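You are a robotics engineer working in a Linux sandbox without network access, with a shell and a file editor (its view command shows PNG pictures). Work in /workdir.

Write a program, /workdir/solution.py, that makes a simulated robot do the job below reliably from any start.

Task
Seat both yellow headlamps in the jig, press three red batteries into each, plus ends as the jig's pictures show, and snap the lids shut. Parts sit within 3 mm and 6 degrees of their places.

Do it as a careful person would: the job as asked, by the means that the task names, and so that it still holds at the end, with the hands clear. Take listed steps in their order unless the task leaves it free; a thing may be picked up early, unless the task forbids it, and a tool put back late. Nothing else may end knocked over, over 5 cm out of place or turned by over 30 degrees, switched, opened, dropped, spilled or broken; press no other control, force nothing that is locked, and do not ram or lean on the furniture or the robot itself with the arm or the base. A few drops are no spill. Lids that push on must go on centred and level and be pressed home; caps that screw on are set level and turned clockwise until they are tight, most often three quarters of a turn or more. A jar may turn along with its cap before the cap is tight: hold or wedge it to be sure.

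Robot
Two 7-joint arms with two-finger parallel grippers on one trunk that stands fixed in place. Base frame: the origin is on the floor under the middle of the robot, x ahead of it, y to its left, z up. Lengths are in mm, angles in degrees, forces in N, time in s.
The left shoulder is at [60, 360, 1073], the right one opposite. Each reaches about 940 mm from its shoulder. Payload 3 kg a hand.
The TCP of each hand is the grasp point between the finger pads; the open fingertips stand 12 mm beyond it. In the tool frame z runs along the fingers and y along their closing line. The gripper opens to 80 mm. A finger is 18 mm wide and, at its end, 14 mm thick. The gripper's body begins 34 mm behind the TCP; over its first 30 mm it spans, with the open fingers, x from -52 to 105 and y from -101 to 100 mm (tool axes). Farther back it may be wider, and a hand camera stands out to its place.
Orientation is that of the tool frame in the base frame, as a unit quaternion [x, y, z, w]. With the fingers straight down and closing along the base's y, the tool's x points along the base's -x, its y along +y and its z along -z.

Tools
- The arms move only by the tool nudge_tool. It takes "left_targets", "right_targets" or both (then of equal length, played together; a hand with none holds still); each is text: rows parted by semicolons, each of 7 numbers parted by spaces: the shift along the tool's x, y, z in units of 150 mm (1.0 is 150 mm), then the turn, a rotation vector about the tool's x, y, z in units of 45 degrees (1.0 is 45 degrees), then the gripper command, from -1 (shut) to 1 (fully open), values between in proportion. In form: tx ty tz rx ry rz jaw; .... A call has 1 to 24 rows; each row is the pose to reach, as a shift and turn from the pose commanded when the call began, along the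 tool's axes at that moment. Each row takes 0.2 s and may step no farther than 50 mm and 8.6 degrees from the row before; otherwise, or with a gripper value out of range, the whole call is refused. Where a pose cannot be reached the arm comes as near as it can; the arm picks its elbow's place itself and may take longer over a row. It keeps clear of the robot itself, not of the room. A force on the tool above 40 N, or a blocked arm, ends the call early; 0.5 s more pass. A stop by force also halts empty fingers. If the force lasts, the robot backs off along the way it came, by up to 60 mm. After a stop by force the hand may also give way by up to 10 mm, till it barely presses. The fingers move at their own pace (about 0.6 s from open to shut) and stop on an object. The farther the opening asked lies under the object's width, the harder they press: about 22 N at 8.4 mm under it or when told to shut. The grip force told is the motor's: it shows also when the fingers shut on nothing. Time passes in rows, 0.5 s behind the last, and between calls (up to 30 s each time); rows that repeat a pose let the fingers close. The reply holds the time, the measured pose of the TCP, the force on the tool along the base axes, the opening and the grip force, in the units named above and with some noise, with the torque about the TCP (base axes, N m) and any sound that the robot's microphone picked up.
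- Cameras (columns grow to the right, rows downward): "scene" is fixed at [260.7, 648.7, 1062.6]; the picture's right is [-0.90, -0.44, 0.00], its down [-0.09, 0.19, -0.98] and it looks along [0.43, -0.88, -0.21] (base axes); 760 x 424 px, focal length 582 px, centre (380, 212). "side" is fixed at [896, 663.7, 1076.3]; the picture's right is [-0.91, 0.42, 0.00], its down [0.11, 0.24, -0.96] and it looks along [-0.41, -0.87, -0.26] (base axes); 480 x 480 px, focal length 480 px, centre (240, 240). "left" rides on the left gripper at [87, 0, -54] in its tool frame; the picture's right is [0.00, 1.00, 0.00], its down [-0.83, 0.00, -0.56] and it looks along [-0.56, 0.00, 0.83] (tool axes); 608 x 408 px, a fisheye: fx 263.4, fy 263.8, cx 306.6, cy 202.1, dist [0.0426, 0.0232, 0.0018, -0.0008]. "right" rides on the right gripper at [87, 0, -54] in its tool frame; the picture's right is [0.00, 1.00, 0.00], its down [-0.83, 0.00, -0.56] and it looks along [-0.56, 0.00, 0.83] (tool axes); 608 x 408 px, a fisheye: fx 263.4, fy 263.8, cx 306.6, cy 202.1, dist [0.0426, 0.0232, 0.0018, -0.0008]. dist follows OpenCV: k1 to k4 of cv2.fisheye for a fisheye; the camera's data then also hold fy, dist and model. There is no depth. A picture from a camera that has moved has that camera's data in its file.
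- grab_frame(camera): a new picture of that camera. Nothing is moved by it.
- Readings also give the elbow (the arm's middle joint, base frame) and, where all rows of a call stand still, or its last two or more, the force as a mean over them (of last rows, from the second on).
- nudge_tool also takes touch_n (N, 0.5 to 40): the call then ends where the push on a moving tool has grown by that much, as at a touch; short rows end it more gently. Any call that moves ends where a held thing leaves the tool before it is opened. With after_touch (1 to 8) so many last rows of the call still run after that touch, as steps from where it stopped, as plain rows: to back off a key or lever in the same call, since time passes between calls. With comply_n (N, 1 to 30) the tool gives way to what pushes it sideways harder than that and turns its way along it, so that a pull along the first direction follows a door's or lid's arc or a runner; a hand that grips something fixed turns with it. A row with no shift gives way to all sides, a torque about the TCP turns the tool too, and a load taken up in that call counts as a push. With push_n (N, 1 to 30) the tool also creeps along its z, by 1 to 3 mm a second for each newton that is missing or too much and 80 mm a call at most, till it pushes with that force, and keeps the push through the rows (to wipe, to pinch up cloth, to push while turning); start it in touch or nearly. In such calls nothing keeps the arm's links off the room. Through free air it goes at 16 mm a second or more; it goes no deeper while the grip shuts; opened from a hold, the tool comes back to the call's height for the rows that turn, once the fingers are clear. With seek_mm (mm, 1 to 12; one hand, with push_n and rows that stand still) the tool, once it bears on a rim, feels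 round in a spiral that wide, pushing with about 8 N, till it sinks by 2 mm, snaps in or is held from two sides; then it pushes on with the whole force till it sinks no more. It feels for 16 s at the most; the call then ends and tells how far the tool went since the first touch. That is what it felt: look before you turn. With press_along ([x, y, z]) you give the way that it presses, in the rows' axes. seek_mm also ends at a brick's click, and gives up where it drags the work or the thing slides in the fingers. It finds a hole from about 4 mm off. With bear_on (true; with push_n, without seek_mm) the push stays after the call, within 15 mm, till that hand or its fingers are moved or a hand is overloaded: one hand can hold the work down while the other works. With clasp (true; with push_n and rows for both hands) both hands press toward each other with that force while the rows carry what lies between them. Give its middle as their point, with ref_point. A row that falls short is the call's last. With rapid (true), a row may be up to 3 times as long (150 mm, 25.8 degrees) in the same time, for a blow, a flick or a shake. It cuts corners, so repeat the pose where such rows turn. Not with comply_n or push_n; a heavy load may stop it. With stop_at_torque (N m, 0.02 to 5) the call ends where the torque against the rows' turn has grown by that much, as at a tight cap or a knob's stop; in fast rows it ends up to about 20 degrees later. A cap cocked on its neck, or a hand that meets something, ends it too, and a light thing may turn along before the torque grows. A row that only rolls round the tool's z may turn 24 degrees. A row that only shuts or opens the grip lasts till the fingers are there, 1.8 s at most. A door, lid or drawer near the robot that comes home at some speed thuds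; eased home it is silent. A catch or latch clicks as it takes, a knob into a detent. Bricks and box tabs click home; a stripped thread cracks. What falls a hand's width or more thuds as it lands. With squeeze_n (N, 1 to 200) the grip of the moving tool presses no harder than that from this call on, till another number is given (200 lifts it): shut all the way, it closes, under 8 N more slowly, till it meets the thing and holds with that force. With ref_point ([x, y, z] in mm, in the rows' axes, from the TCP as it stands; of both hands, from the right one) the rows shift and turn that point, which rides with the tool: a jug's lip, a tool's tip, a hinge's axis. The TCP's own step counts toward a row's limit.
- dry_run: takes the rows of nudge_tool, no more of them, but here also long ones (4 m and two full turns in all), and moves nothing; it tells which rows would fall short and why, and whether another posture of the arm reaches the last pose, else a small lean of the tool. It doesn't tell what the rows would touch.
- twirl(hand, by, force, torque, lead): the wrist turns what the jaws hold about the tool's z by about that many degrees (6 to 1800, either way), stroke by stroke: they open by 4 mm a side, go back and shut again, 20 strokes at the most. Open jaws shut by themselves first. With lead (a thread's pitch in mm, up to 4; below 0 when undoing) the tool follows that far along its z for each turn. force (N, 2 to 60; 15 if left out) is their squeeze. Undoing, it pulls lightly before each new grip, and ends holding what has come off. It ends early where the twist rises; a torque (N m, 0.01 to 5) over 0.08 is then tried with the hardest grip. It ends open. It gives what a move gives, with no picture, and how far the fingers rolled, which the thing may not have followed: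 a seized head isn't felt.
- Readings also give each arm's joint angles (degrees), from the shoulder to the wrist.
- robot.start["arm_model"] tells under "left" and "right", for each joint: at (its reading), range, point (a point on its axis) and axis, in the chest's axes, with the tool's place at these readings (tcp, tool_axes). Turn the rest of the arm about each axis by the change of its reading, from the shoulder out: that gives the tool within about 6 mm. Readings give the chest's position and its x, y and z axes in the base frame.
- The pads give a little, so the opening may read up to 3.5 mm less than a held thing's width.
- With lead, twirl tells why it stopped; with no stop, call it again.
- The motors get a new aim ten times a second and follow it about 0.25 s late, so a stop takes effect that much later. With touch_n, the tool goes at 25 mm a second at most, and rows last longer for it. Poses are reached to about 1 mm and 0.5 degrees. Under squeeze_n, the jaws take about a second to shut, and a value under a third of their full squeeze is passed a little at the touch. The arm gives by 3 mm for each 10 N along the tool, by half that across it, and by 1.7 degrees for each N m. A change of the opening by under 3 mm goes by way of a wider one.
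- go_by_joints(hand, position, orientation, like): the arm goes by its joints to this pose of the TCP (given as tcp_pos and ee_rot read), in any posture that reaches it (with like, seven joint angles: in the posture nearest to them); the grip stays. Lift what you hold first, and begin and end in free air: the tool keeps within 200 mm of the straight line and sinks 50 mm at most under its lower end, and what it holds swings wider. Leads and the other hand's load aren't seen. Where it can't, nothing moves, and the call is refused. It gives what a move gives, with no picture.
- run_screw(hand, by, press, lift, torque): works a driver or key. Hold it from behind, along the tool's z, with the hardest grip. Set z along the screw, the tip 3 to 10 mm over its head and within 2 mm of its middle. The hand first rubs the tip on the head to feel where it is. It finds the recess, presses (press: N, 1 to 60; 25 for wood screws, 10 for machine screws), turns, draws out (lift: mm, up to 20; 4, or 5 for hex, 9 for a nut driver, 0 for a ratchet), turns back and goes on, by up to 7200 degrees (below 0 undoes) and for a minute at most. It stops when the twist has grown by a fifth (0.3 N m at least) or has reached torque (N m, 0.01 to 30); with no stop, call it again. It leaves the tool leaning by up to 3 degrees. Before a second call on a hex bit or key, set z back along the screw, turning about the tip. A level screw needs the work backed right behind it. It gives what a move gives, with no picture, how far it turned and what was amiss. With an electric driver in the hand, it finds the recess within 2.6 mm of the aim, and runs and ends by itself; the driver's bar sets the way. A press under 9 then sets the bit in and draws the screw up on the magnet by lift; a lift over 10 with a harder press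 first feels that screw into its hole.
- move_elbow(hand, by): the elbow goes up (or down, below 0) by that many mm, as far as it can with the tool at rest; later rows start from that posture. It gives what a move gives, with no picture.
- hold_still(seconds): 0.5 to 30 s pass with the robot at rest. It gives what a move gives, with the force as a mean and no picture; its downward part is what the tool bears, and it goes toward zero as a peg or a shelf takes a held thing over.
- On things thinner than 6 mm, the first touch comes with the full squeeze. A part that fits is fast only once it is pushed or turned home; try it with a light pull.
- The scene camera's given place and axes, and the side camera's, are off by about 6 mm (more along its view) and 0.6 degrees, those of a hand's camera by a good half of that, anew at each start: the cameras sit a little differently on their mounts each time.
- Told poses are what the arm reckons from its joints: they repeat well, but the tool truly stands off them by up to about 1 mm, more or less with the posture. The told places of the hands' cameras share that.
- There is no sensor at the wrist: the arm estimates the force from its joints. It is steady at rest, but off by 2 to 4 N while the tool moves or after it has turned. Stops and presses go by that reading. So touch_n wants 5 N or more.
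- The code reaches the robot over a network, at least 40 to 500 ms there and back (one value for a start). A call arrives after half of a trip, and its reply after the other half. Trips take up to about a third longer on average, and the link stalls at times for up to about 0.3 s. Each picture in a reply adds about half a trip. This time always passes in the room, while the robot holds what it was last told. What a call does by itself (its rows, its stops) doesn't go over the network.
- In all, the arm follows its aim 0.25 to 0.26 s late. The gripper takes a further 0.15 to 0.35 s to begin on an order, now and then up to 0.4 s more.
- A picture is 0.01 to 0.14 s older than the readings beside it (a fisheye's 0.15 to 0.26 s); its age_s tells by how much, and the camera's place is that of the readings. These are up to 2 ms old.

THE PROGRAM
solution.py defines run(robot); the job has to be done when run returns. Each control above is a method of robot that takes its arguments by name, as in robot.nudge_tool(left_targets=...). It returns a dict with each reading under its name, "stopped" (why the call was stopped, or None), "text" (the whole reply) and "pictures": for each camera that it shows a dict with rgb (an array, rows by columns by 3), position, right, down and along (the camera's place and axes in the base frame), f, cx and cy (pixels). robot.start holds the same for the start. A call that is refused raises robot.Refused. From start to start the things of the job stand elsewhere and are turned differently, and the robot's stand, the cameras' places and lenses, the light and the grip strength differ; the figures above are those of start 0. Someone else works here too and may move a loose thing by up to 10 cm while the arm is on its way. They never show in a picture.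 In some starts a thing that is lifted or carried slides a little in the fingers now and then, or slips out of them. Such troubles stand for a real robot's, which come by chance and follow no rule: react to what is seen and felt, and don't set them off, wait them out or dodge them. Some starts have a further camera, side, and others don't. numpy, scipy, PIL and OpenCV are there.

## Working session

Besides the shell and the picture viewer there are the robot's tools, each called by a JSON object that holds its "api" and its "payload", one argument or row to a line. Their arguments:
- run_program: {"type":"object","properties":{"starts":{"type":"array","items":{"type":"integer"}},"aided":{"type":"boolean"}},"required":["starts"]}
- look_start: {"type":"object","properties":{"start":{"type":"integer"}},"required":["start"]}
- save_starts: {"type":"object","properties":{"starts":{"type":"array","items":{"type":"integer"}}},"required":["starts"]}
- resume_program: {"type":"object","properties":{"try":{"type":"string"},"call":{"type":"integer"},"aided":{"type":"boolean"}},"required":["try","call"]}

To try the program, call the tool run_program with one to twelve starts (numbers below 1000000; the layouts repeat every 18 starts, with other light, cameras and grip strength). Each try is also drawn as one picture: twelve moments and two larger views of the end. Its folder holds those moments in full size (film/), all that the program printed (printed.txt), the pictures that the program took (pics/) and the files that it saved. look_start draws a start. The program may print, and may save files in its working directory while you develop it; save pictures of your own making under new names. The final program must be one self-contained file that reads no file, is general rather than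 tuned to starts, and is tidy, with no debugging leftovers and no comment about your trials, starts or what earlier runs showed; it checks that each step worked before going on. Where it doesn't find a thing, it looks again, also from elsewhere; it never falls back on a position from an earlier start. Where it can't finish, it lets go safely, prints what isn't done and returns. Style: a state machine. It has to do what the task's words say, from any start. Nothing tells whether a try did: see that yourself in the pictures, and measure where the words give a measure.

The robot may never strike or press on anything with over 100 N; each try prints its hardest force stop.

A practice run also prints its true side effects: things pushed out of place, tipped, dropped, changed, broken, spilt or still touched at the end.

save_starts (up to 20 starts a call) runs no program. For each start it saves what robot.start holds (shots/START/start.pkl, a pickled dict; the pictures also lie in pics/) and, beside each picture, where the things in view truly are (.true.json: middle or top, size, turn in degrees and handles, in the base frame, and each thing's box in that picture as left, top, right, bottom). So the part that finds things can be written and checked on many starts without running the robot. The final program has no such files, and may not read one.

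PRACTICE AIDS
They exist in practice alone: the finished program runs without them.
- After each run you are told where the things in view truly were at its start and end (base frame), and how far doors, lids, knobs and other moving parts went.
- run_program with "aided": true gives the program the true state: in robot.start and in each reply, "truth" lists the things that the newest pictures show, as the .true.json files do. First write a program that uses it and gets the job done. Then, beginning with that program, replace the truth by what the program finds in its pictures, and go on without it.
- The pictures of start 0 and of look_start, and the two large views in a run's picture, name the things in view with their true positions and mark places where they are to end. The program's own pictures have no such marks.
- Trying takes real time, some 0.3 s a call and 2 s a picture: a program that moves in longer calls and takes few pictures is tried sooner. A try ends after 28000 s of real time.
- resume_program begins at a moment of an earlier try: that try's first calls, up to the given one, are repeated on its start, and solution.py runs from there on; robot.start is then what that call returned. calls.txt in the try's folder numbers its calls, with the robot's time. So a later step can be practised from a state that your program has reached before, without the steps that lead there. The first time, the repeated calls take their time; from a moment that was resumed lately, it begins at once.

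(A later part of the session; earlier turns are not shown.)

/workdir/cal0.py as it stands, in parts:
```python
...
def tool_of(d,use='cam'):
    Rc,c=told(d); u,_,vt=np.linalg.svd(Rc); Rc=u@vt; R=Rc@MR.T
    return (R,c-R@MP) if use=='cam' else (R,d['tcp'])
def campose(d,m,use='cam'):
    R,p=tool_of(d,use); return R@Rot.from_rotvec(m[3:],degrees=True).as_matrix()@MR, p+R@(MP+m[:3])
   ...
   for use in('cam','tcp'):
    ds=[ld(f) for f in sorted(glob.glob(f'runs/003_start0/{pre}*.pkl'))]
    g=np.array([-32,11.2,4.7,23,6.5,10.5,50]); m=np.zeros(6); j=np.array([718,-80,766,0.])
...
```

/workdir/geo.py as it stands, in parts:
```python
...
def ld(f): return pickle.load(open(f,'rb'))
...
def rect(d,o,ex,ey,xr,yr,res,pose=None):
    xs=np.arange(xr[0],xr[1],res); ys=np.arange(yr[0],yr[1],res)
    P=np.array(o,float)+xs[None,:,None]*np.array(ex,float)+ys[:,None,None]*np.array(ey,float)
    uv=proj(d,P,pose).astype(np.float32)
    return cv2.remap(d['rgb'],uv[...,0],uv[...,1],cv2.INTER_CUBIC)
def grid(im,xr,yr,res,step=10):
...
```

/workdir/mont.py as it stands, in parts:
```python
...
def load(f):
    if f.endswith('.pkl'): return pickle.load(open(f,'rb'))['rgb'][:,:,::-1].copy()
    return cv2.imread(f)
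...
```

View /workdir/tmp/m.png

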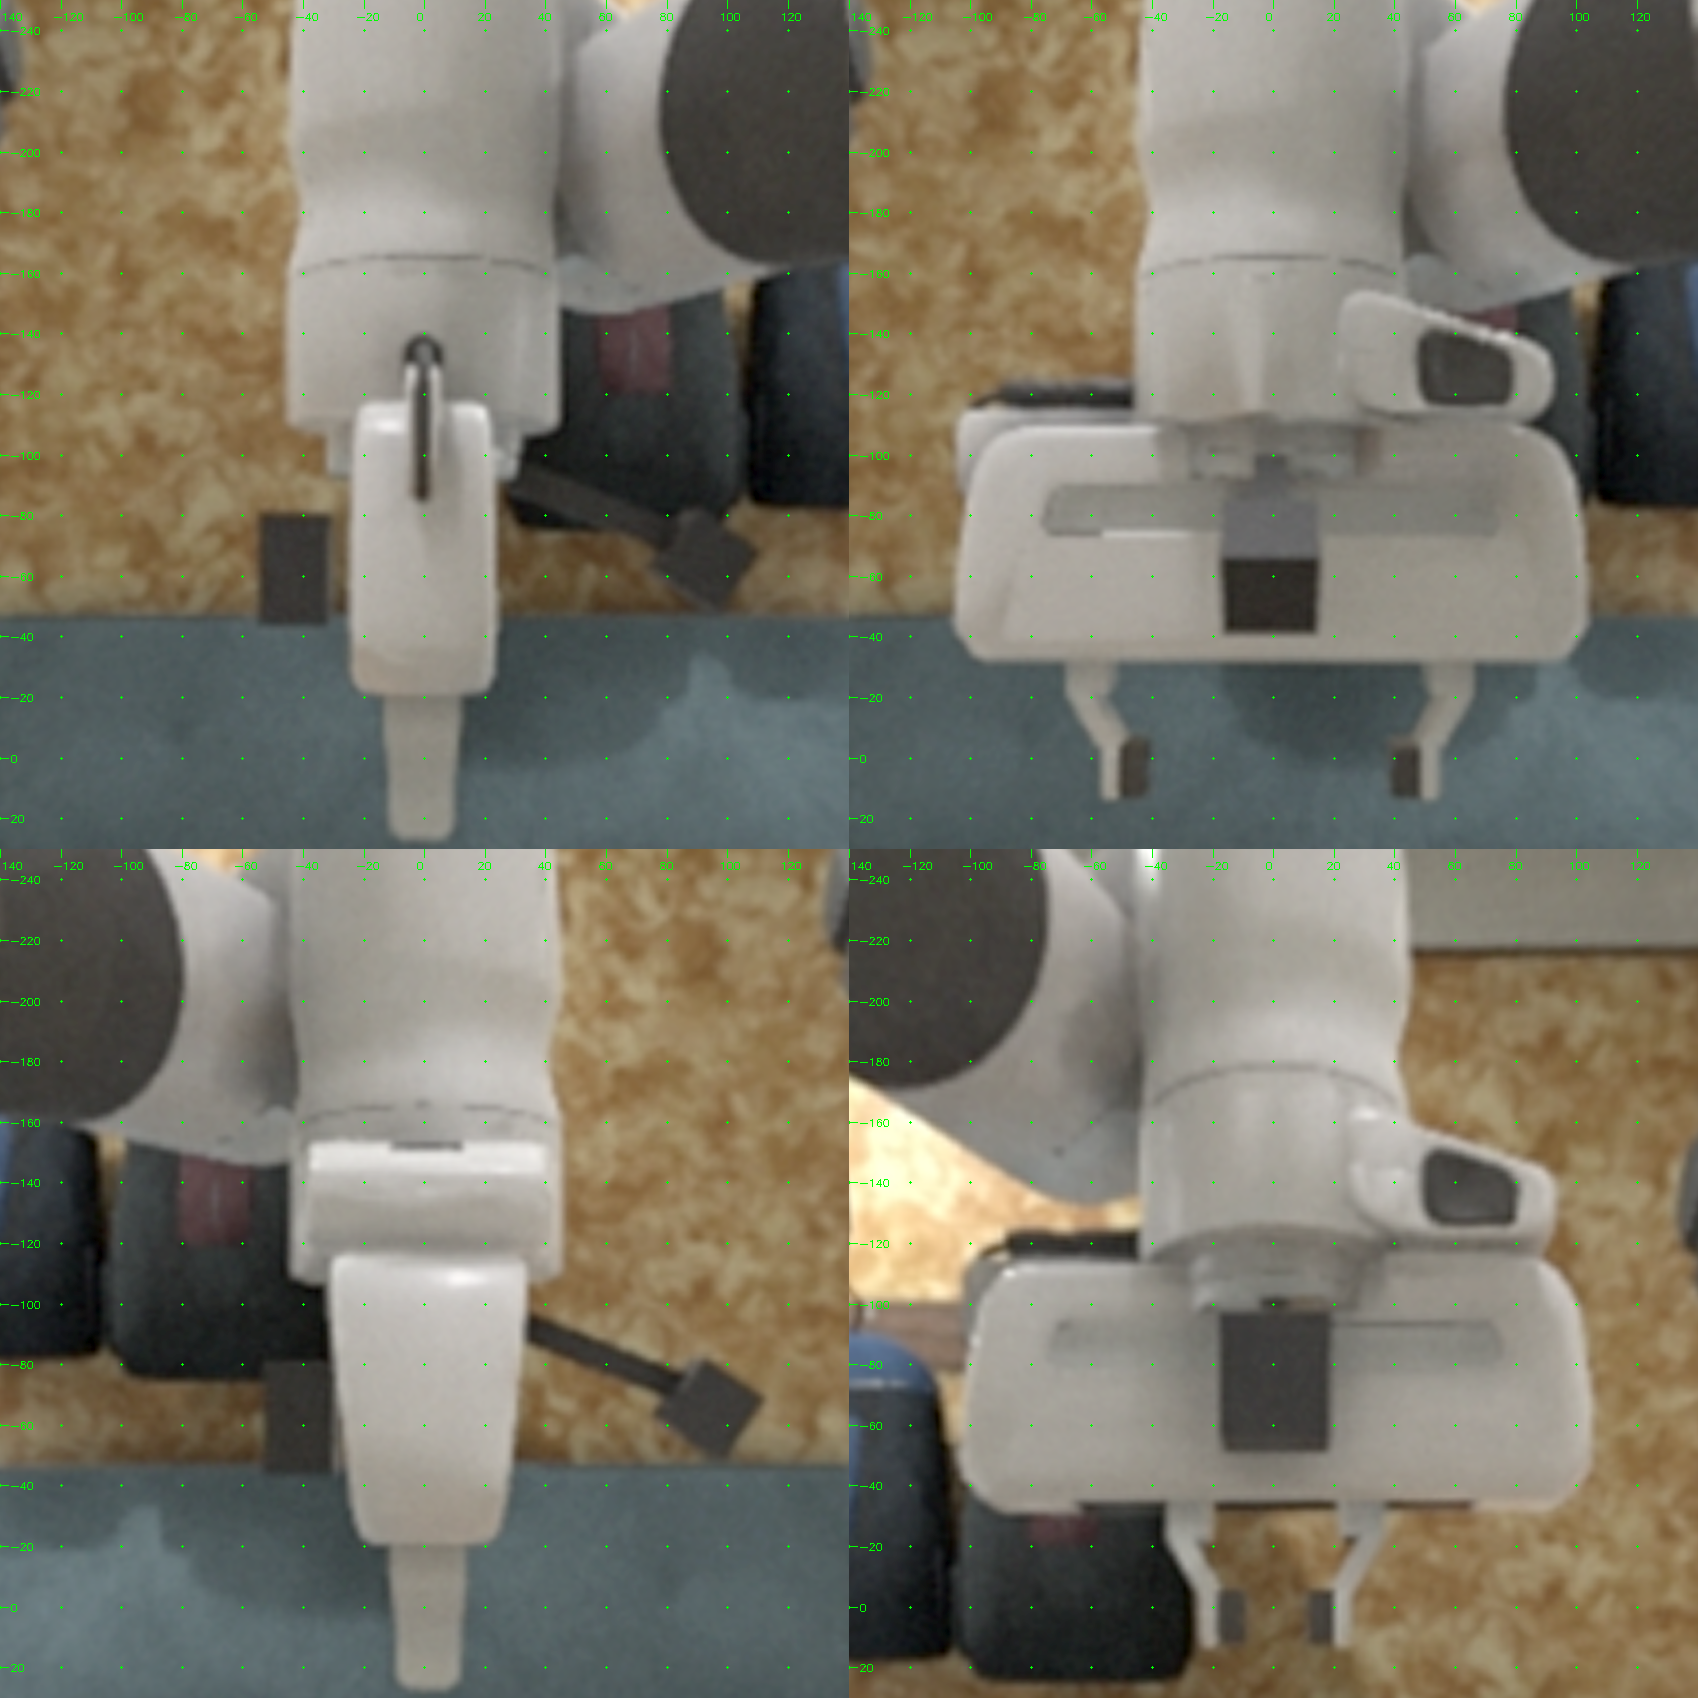

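```bash
cd /workdir; ls runs/003_start0/*.pkl | tr '\n' ' ' | sed 's#runs/003_start0/##g'; ls runs/00[4-7]_start0/*.pkl | sed 's#runs/##g;s#_start0##g' | tr '\n' ' '; python mont.py runs/003_start0/ll26.pkl runs/003_start0/ll28.pkl runs/003_start0/ll31.pkl runs/003_start0/ll37.pkl runs/004_start0/a04.pkl runs/004_start0/a07.pkl -c 2 -s 1.5
```

```text
lj45.pkl lj46.pkl lj47.pkl lj48.pkl lj49.pkl lj50.pkl lj51.pkl ll26.pkl ll27.pkl ll28.pkl ll29.pkl ll30.pkl ll31.pkl ll32.pkl ll33.pkl ll34.pkl ll35.pkl ll36.pkl ll37.pkl ll38.pkl ll39.pkl ll40.pkl ll41.pkl ll42.pkl ll43.pkl ll44.pkl rb19.pkl rb20.pkl rb21.pkl rb22.pkl rf16.pkl rf17.pkl rf18.pkl rj01.pkl rj02.pkl rj03.pkl rj04.pkl rj05.pkl rj06.pkl rj07.pkl rj08.pkl rj09.pkl rj10.pkl rj11.pkl rj12.pkl rj13.pkl rj14.pkl rj15.pkl rs23.pkl rs24.pkl rs25.pkl 004/a01.pkl 004/a02.pkl 004/a03.pkl 004/a04.pkl 004/a05.pkl 004/a06.pkl 004/a07.pkl 004/b08.pkl 004/b09.pkl 004/b10.pkl 004/b11.pkl 005/a01.pkl 005/a02.pkl 005/a03.pkl 005/a04.pkl 005/a05.pkl 005/a06.pkl 005/a07.pkl 006/a01.pkl 006/a02.pkl 006/a03.pkl 006/a04.pkl 006/a05.pkl 006/a06.pkl 006/a07.pkl 006/a08.pkl 006/l09.pkl 006/l10.pkl 006/l11.pkl 006/l12.pkl 006/l13.pkl 006/l14.pkl 006/l15.pkl 006/l16.pkl 006/l17.pkl 006/l18.pkl 006/l19.pkl 006/l20.pkl 007/l01.pkl 007/l02.pkl 007/l03.pkl 007/l04.pkl 007/l05.pkl 007/l06.pkl 007/l07.pkl 007/l08.pkl 007/l09.pkl 007/l10.pkl 007/l11.pkl 007/l12.pkl 007/l13.pkl 007/l14.pkl 007/l15.pkl 007/l16.pkl 
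```

View /workdir/tmp/m.png

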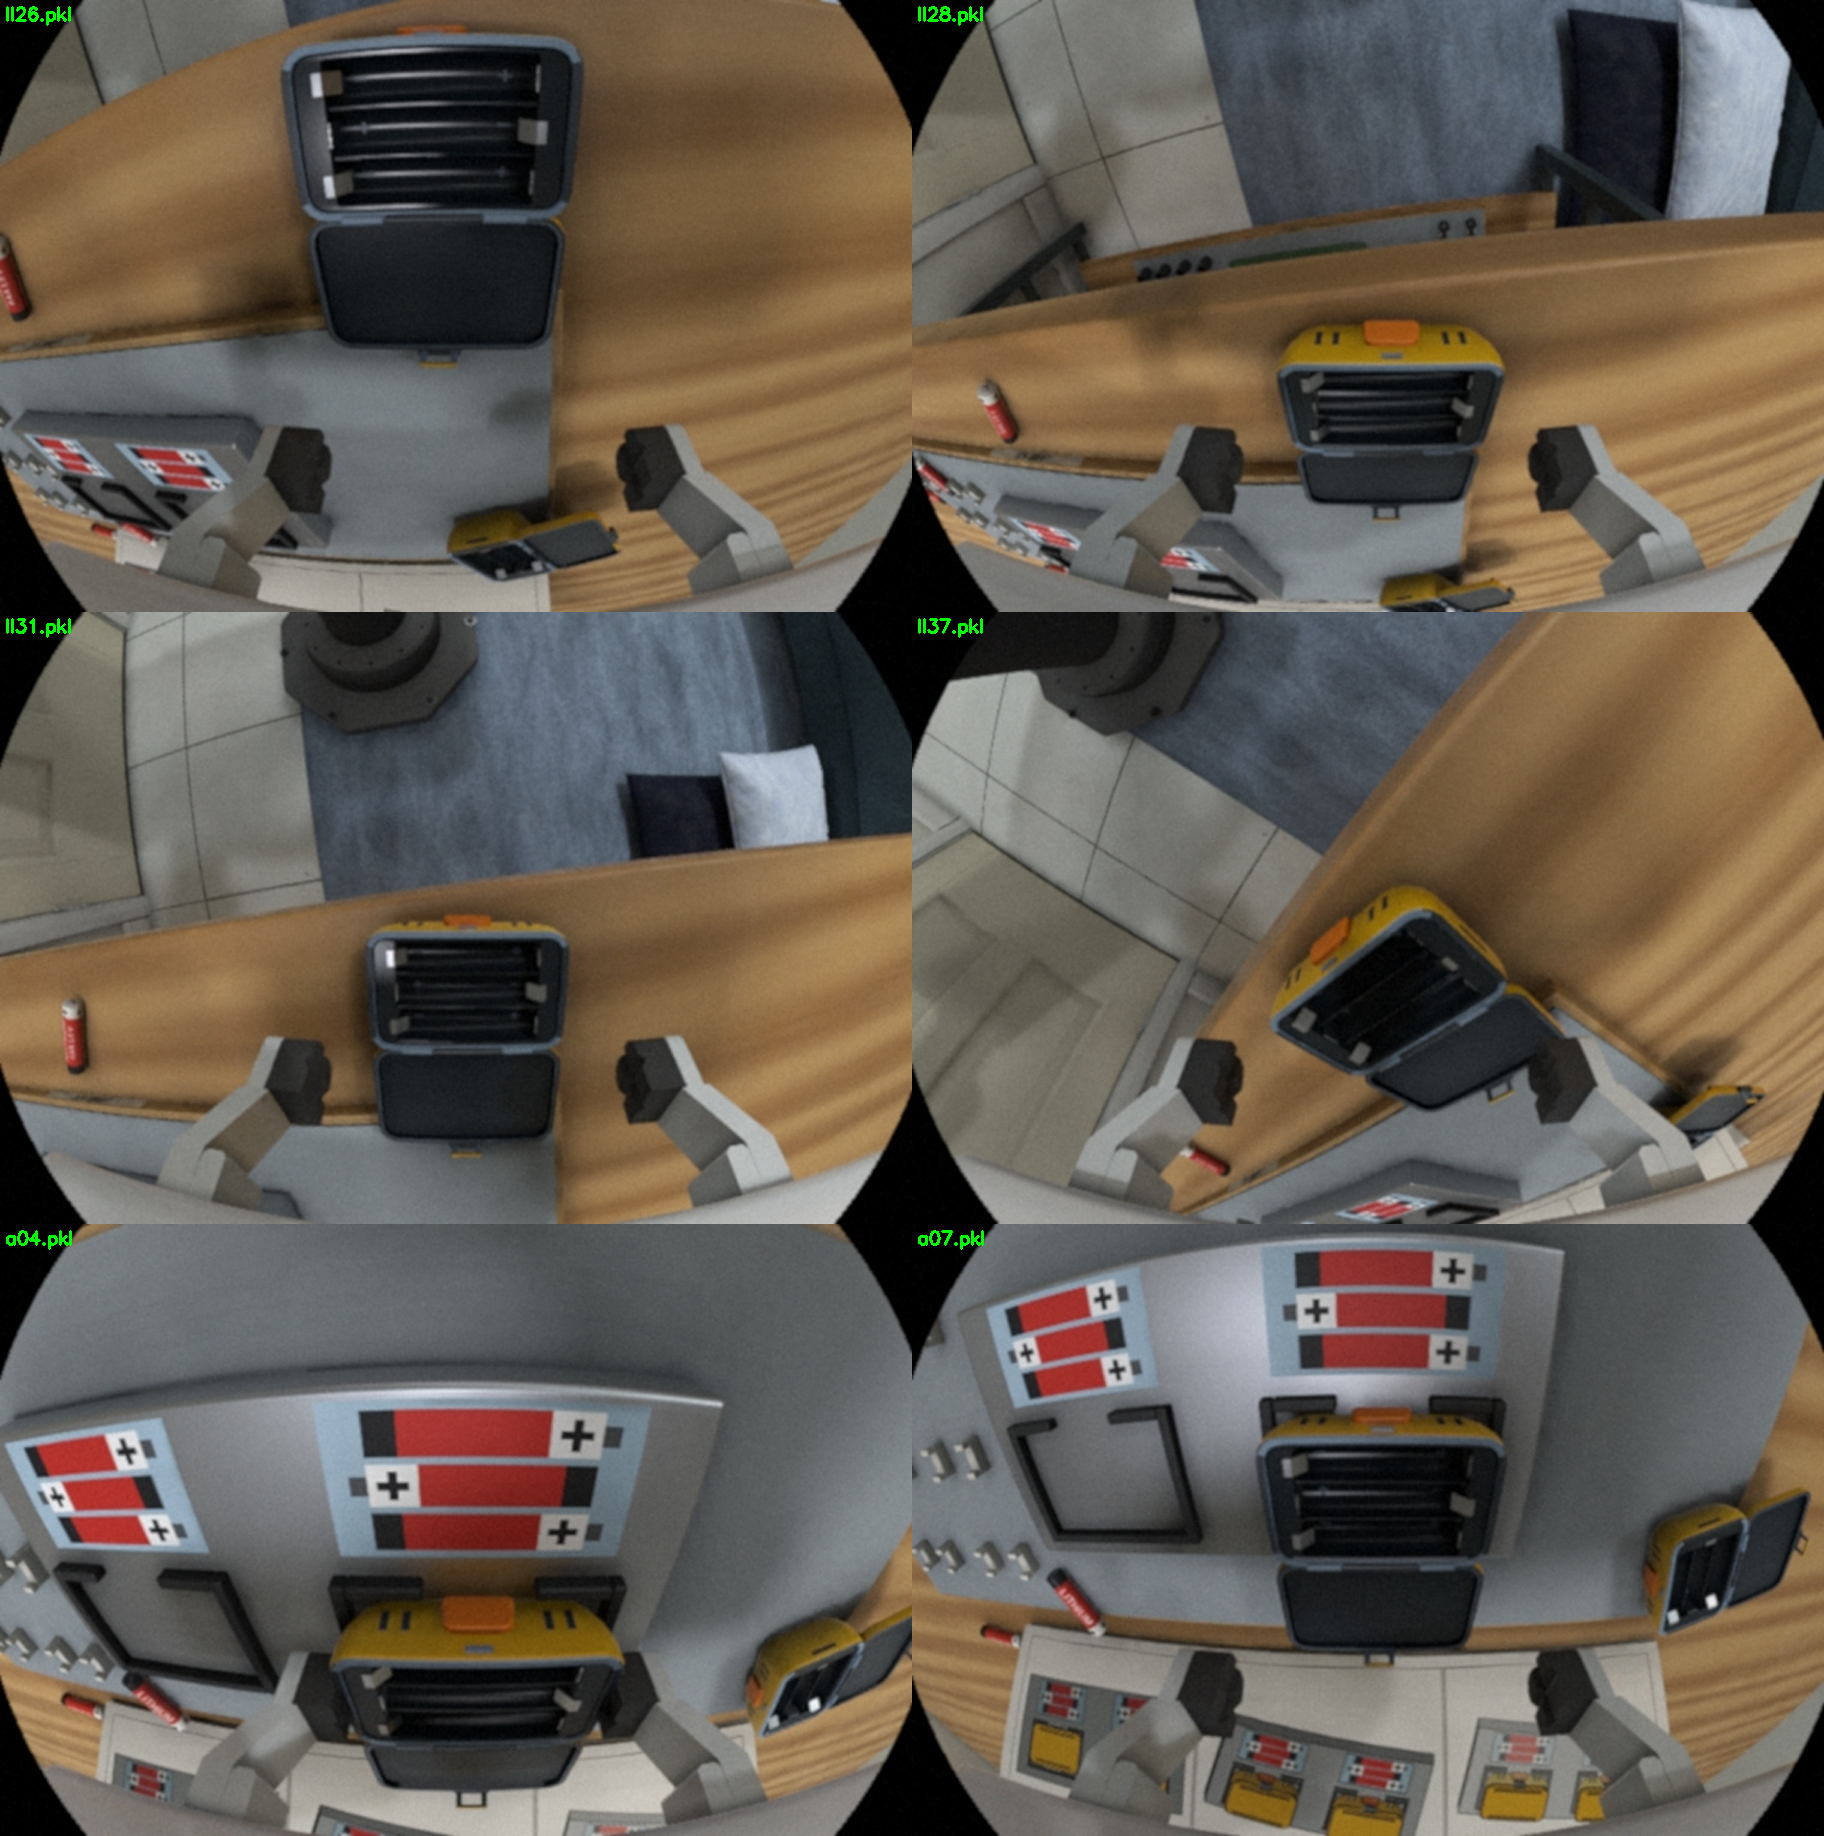

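```bash
cd /workdir; python - <<'E'
import json,glob,pickle,numpy as np
names=set()
for f in glob.glob('shots/*/pics/*.true.json'):
    for t in json.load(open(f))['things']: names.add(t['name'])
print(names)
for s in range(18):
    d=pickle.load(open(f'shots/{s}/start.pkl','rb'))
    print(s,d['left_tcp_pos'],d['right_tcp_pos'],np.round(d['left_ee_rot'],2),np.round(d['right_ee_rot'],2),list(d['pictures']),d['chest position'],np.round(d['pictures']['scene']['position']))
print(d.keys()); print(d['arm_model']['left'])
E
python mont.py shots/{1,3,5,9,12,14}/pics/000_{left,right}.png -c 3 -s 1
```

```text
{'winter headlamp', 'winter headlamp lid', 'battery contact spring', 'lamp jig', 'lamp kit board', 'headlamp button', 'lithium battery', 'headlamp leaflet'}
0 [645.1, 183.3, 1057.9] [509.8, -323.5, 1099.7] [0. 1. 0. 0.] [0. 1. 0. 0.] ['scene', 'right', 'left', 'side'] [0.2, -0.1, 1073.0] [ 261.  649. 1063.]
1 [511.7, 258.3, 1054.6] [601.3, -152.5, 1034.4] [0. 1. 0. 0.] [0. 1. 0. 0.] ['scene', 'right', 'left', 'side'] [-0.1, 0.1, 1073.0] [ 434.  923. 1110.]
2 [541.3, 227.1, 996.9] [491.8, -153.6, 1086.1] [0. 1. 0. 0.] [0. 1. 0. 0.] ['scene', 'right', 'left', 'side'] [0.1, -0.1, 1073.0] [ 152. 1032. 1118.]
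3 [507.6, 196.2, 1033.8] [522.8, -278.5, 1083.2] [0. 1. 0. 0.] [0. 1. 0. 0.] ['scene', 'right', 'left', 'side'] [-0.0, -0.2, 1073.1] [ 410.  721. 1258.]
4 [532.7, 250.5, 1010.3] [497.8, -188.0, 1061.6] [0. 1. 0. 0.] [0. 1. 0. 0.] ['scene', 'right', 'left', 'side'] [0.1, -0.2, 1072.9] [ 304. 1155. 1281.]
5 [549.5, 262.2, 1071.5] [556.9, -164.4, 1038.5] [0. 1. 0. 0.] [0. 1. 0. 0.] ['scene', 'right', 'left', 'side'] [-0.1, -0.0, 1073.2] [  77.  584. 1153.]
6 [589.1, 372.7, 1030.1] [530.7, -189.1, 992.7] [0. 1. 0. 0.] [0. 1. 0. 0.] ['scene', 'right', 'left', 'side'] [-0.0, 0.1, 1072.9] [ 219.  783. 1075.]
7 [583.6, 198.3, 1066.3] [490.7, -235.2, 1044.2] [-0.  1.  0.  0.] [0. 1. 0. 0.] ['scene', 'right', 'left', 'side'] [-0.1, 0.0, 1073.0] [ 167.  593. 1047.]
8 [561.1, 283.3, 990.8] [515.2, -222.0, 1010.8] [-0.  1.  0.  0.] [0. 1. 0. 0.] ['scene', 'right', 'left', 'side'] [0.0, 0.1, 1073.0] [ 310.  757. 1131.]
9 [471.7, 213.6, 1050.3] [549.2, -165.3, 1020.3] [0. 1. 0. 0.] [0. 1. 0. 0.] ['scene', 'right', 'left', 'side'] [-0.0, 0.1, 1072.9] [ 303. 1136. 1106.]
10 [452.7, 289.2, 1092.3] [532.5, -123.9, 1028.2] [0. 1. 0. 0.] [0. 1. 0. 0.] ['scene', 'right', 'left', 'side'] [0.0, 0.0, 1072.8] [ 188.  766. 1112.]
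11 [624.1, 271.6, 1017.2] [552.4, -201.8, 1008.1] [ 0.  1.  0. -0.] [0. 1. 0. 0.] ['scene', 'right', 'left', 'side'] [0.1, 0.0, 1072.9] [ 121.  632. 1054.]
12 [449.5, 268.7, 1053.1] [548.1, -137.8, 1096.8] [0. 1. 0. 0.] [0. 1. 0. 0.] ['scene', 'right', 'left', 'side'] [-0.2, -0.1, 1073.0] [ 401.  827. 1194.]
13 [463.1, 280.2, 1020.0] [560.9, -124.5, 1075.4] [-0.  1.  0.  0.] [0. 1. 0. 0.] ['scene', 'right', 'left', 'side'] [0.2, -0.1, 1072.8] [ 463.  884. 1105.]
14 [594.8, 265.3, 992.4] [527.7, -209.4, 1089.5] [0. 1. 0. 0.] [0. 1. 0. 0.] ['scene', 'right', 'left', 'side'] [-0.0, 0.1, 1073.2] [ 153.  649. 1087.]
15 [628.8, 265.4, 1080.6] [511.4, -244.4, 1027.9] [0. 1. 0. 0.] [0. 1. 0. 0.] ['scene', 'right', 'left', 'side'] [-0.1, 0.1, 1072.9] [ 256.  645. 1180.]
16 [527.9, 232.1, 994.0] [488.9, -212.8, 1071.3] [-0.  1.  0. -0.] [0. 1. 0. 0.] ['scene', 'right', 'left', 'side'] [-0.1, 0.1, 1073.1] [ 564.  784. 1126.]
17 [635.3, 250.9, 1070.0] [588.7, -234.8, 995.8] [0. 1. 0. 0.] [0. 1. 0. 0.] ['scene', 'right', 'left', 'side'] [-0.2, 0.1, 1073.2] [ 122.  610. 1208.]
dict_keys(['stopped', 'text', 't', 'left_tcp_pos', 'left_ee_rot', 'left_ft_force', 'left_torque', 'left_gripper_width', 'left_grip_force', 'left_joint angles', 'left_elbow', 'right_tcp_pos', 'right_ee_rot', 'right_ft_force', 'right_torque', 'right_gripper_width', 'right_grip_force', 'right_joint angles', 'right_elbow', 'chest position', 'chest axes', 'pictures', 'arm_model'])
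{'at': [6.75, 6.57, 4.15, 110.39, -0.54, 63.07, 11.11], 'range': [[-164.0, 164.0], [-99.0, 99.0], [-164.0, 164.0], [6.0, 174.0], [-164.0, 164.0], [-33.0, 179.0], [-209.0, 119.0]], 'point': [[60.0, 360.0, 0.0], [60.0, 360.0, 0.0], [95.9, 355.7, 313.9], [176.4, 340.2, 304.5], [549.1, 267.8, 204.1], [549.1, 267.8, 204.1], [635.4, 250.8, 97.1]], 'axis': [[0.0, 0.0, -1.0], [0.1175, 0.9931, 0.0], [-0.1136, 0.0134, -0.9934], [0.1886, 0.982, -0.0083], [-0.8748, 0.1718, 0.4531], [0.1928, 0.9812, 0.0002], [0.0001, -0.0002, 1.0]], 'slides': [False, False, False, False, False, False, False], 'tcp': [635.4, 250.8, -2.9], 'tool_axes': [[-1.0, 0.0002, 0.0001], [0.0002, 1.0, 0.0002], [-0.0001, 0.0002, -1.0]]}
```

View /workdir/tmp/m.png

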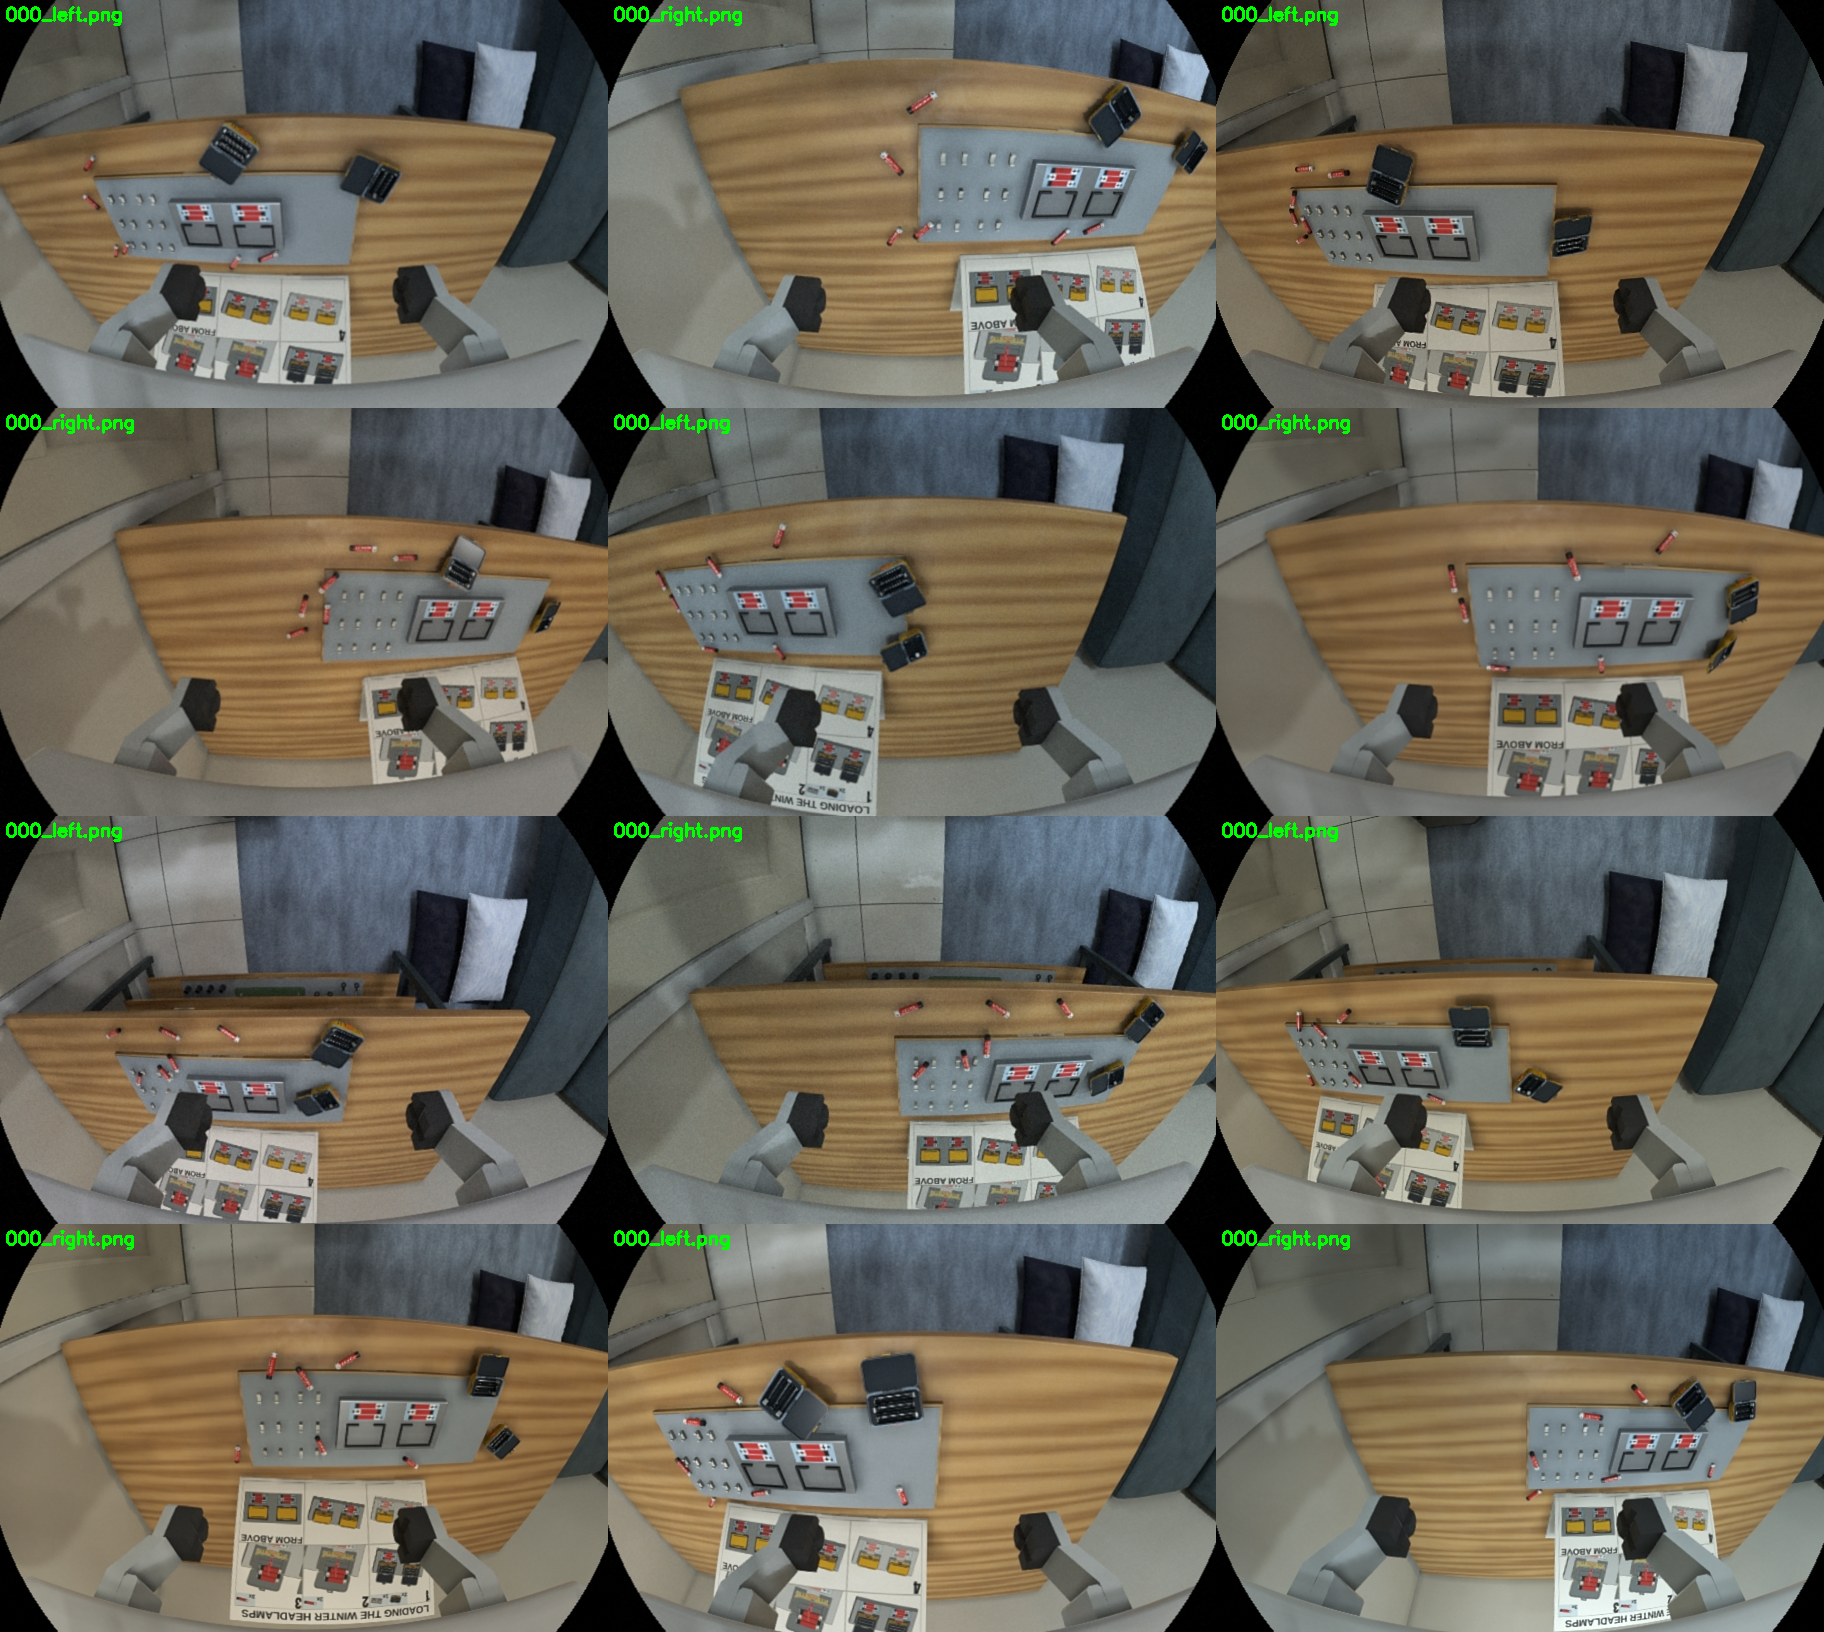

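```bash
cd /workdir; python - <<'E'
import json,glob,pickle,numpy as np
L={}
for s in range(18):
    T={}
    for f in glob.glob(f'shots/{s}/pics/*.true.json'):
        for t in json.load(open(f))['things']:
            t=dict(t); t.pop('box',None); T[(t['name'],tuple(t['centre']))]=t
    L[s]=list(T.values())
    j=np.array([t for t in L[s] if t['name']=='lamp jig'][0]['centre'])*[1,1,0]
    print(s,j[:2],'leaf',[(np.array(t['centre'])-j).tolist()+[t['yaw'],t['size']] for t in L[s] if 'leaflet' in t['name']])
    print('    L',[[int(v) for v in (np.array(t['centre'])-j).tolist()+[t['yaw'],t['tilt']]] for t in L[s] if t['name']=='winter headlamp'])
    print('    B',[[int(v) for v in (np.array(t['centre'])-j).tolist()+[t['yaw'],t['foot_top_z'][1]-t['foot_top_z'][0]]] for t in L[s] if t['name']=='lithium battery'])
pickle.dump(L,open('tmp/layouts.pkl','wb'))
E
```

```text
0 [718. -80.] leaf []
    L [[-150, 199, 750, 82, 0], [65, 200, 761, -159, 0]]
    B [[5, -312, 745, -98, 10], [-150, -236, 745, 91, 10], [96, -112, 756, 16, 10], [-137, -12, 745, 155, 10], [153, -231, 745, 83, 14], [-68, -180, 756, -170, 10]]
1 [718. 120.] leaf []
    L [[-147, 36, 750, 50, 0], [-83, 259, 751, -22, 1]]
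    B [[81, 66, 756, 120, 10], [100, -309, 745, 149, 10], [99, -3, 756, 147, 10], [77, -260, 756, 138, 14], [-127, -264, 745, 125, 14], [-39, -307, 745, -141, 10]]
2 [768. -30.] leaf []
    L [[36, 239, 759, 142, 18], [-86, 254, 756, 164, 18]]
    B [[-12, -230, 756, -105, 14], [146, -245, 745, -92, 14], [-144, 1, 745, -95, 10], [-116, -125, 745, -105, 10], [89, 29, 756, -93, 10], [31, -293, 745, 143, 10]]
3 [718.  20.] leaf []
    L [[-103, -33, 760, -111, 21], [14, 258, 756, -89, 12]]
    B [[-78, -263, 756, -40, 10], [-16, -264, 756, 179, 10], [-136, -208, 745, 90, 10], [-25, -305, 745, -12, 10], [36, -318, 745, -66, 10], [-122, -134, 745, -86, 10]]
4 [718.  20.] leaf []
    L [[-74, 259, 756, 63, 13], [105, 238, 759, -159, 20]]
    B [[-57, -318, 745, -28, 10], [-155, 33, 745, -176, 10], [-118, -140, 745, 82, 10], [-13, -179, 756, 142, 10], [-117, -286, 745, -51, 10], [-95, -195, 756, 53, 10]]
5 [718.  20.] leaf []
    L [[-65, 207, 761, 116, 0], [74, 240, 758, 13, 22]]
    B [[-138, 30, 745, 147, 10], [105, -232, 756, -98, 10], [-16, -282, 745, 5, 10], [-74, -292, 745, 1, 10], [-97, -114, 756, 23, 10], [100, -39, 756, -166, 10]]
6 [717.  20.] leaf []
    L [[60, 257, 750, -169, 0], [-71, 266, 751, -119, 1]]
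    B [[-131, 141, 745, -147, 10], [-126, -102, 745, 75, 10], [102, -146, 756, -105, 10], [29, -317, 745, 158, 10], [104, -282, 745, 9, 10], [22, -250, 756, -103, 10]]
7 [718. -80.] leaf []
    L [[-101, 160, 761, 46, 0], [86, 176, 761, 177, 0]]
    B [[-95, 6, 756, 25, 10], [107, -224, 756, 75, 10], [-6, 136, 756, -33, 10], [-81, -114, 756, -61, 10], [-128, -105, 745, 54, 10], [52, -309, 745, -110, 10]]
8 [718. -30.] leaf []
    L [[-64, 200, 761, 46, 0], [73, 223, 761, 24, 0]]
    B [[-158, -38, 745, 76, 10], [-134, 31, 745, -92, 10], [-114, -34, 751, 163, 23], [-130, -85, 745, 20, 10], [107, -266, 756, -179, 10], [-128, -148, 745, 72, 14]]
9 [818.  70.] leaf []
    L [[-150, 204, 750, 63, 0], [-2, 183, 761, 27, 0]]
    B [[-153, 7, 745, 48, 10], [-32, -228, 756, -32, 10], [-150, -246, 745, -67, 10], [-55, -152, 756, 16, 10], [-86, -120, 756, 6, 10], [-151, -110, 745, 58, 10]]
10 [717.  70.] leaf []
    L [[-75, 237, 759, -93, 20], [-80, 138, 762, -3, 0]]
    B [[-125, 37, 745, -118, 14], [84, -283, 745, 3, 10], [1, -252, 756, 2, 10], [-13, -174, 756, 69, 10], [-149, -190, 745, 93, 10], [-119, -72, 745, -142, 10]]
11 [767. -30.] leaf []
    L [[-142, -29, 750, 14, 0], [68, 268, 750, -120, 0]]
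    B [[112, -112, 756, -105, 10], [-127, 78, 745, 142, 10], [15, 162, 756, -96, 10], [-19, -236, 756, -151, 10], [-125, -216, 745, -164, 10], [26, -125, 756, 178, 10]]
12 [718.  20.] leaf []
    L [[-88, 169, 761, -89, 0], [40, 267, 750, 148, 0]]
    B [[-108, -211, 752, 166, 29], [-87, -158, 756, 30, 10], [50, -128, 756, 21, 10], [97, 62, 756, 54, 14], [-115, -89, 745, -56, 10], [81, -296, 745, 167, 10]]
13 [718.  70.] leaf []
    L [[-77, 228, 761, 69, 0], [60, 251, 756, -171, 19]]
    B [[37, -304, 745, -86, 10], [-44, -318, 745, 125, 10], [115, -292, 745, -101, 14], [-134, -45, 745, -154, 10], [-97, 43, 756, 155, 10], [-85, -232, 756, 165, 10]]
14 [768.  70.] leaf []
    L [[-102, 170, 761, -83, 22], [-122, 24, 756, 136, 12]]
    B [[133, -251, 745, 136, 14], [-121, -71, 745, 47, 14], [66, 172, 756, -167, 10], [22, -254, 756, 17, 10], [75, -88, 756, 105, 10], [-80, -159, 756, -98, 10]]
15 [718. -80.] leaf []
    L [[-117, 217, 757, 63, 15], [78, 218, 761, 13, 0]]
    B [[-34, -242, 756, -171, 10], [-143, -167, 745, 177, 10], [-129, 44, 745, 93, 10], [-140, -39, 745, 71, 10], [-91, -14, 756, -133, 10], [-81, -231, 756, -104, 10]]
16 [718.  20.] leaf []
    L [[-113, 178, 758, -38, 15], [43, 168, 761, 90, 0]]
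    B [[35, -280, 752, -67, 26], [-117, -68, 745, 105, 10], [-115, -165, 745, 110, 10], [131, -257, 745, -106, 14], [-119, -227, 751, -16, 25], [106, -311, 745, -4, 10]]
17 [718.  20.] leaf [[226.0, 9.0, 873.0, -89.0, [420.0, 193.0, 265.0]]]
    L [[-11, 167, 761, -67, 0], [-157, 84, 750, 83, 0]]
    B [[14, -294, 745, 108, 10], [-153, -36, 745, -59, 10], [-122, -280, 745, -49, 14], [122, -267, 745, 60, 10], [-155, -106, 745, -90, 10], [93, 78, 756, 78, 10]]
```

```bash
cd /workdir; cat > tmp/fv.py <<'E'
import sys; sys.path.insert(0,'/workdir')
from geo import *
from cal0 import campose,tool_of
ims=[]
for f,mm in (('rf16','rj'),('rf17','rj'),('rj01','rj'),('ll31','lj')):
    m=np.load(f'tmp/m_{mm}_tcp.npy')
    d=ld(f'runs/003_start0/{f}.pkl'); pose=campose(d,m,'tcp'); R,p=tool_of(d,'tcp'); print(f,d['w'],m)
    row=[]
    for s in(-1,1):
        xr=(-10,35); yr=(-35,25)
        im=rect(d,p+R@[9,s*d['w']/2,0],s*R[:,1],R[:,2],xr,yr,.1,pose)
        im=(255*(im/255.)**.6).astype(np.uint8)
        row.append(grid(im,xr,yr,.1,5)[:,:,::-1])
    ims.append(np.hstack(row))
cv2.imwrite('tmp/m.png',np.vstack([np.hstack(ims[:2]),np.hstack(ims[2:])]))
E
python tmp/fv.py
```

```text
rf16 0.0 [ 6.637 -0.929 -1.572  0.023 -0.022 -0.054]
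rf17 19.9 [ 6.637 -0.929 -1.572  0.023 -0.022 -0.054]
rj01 80.0 [ 6.637 -0.929 -1.572  0.023 -0.022 -0.054]
ll31 80.0 [ 0.159 -3.98   3.933  0.09   0.     0.002]
```

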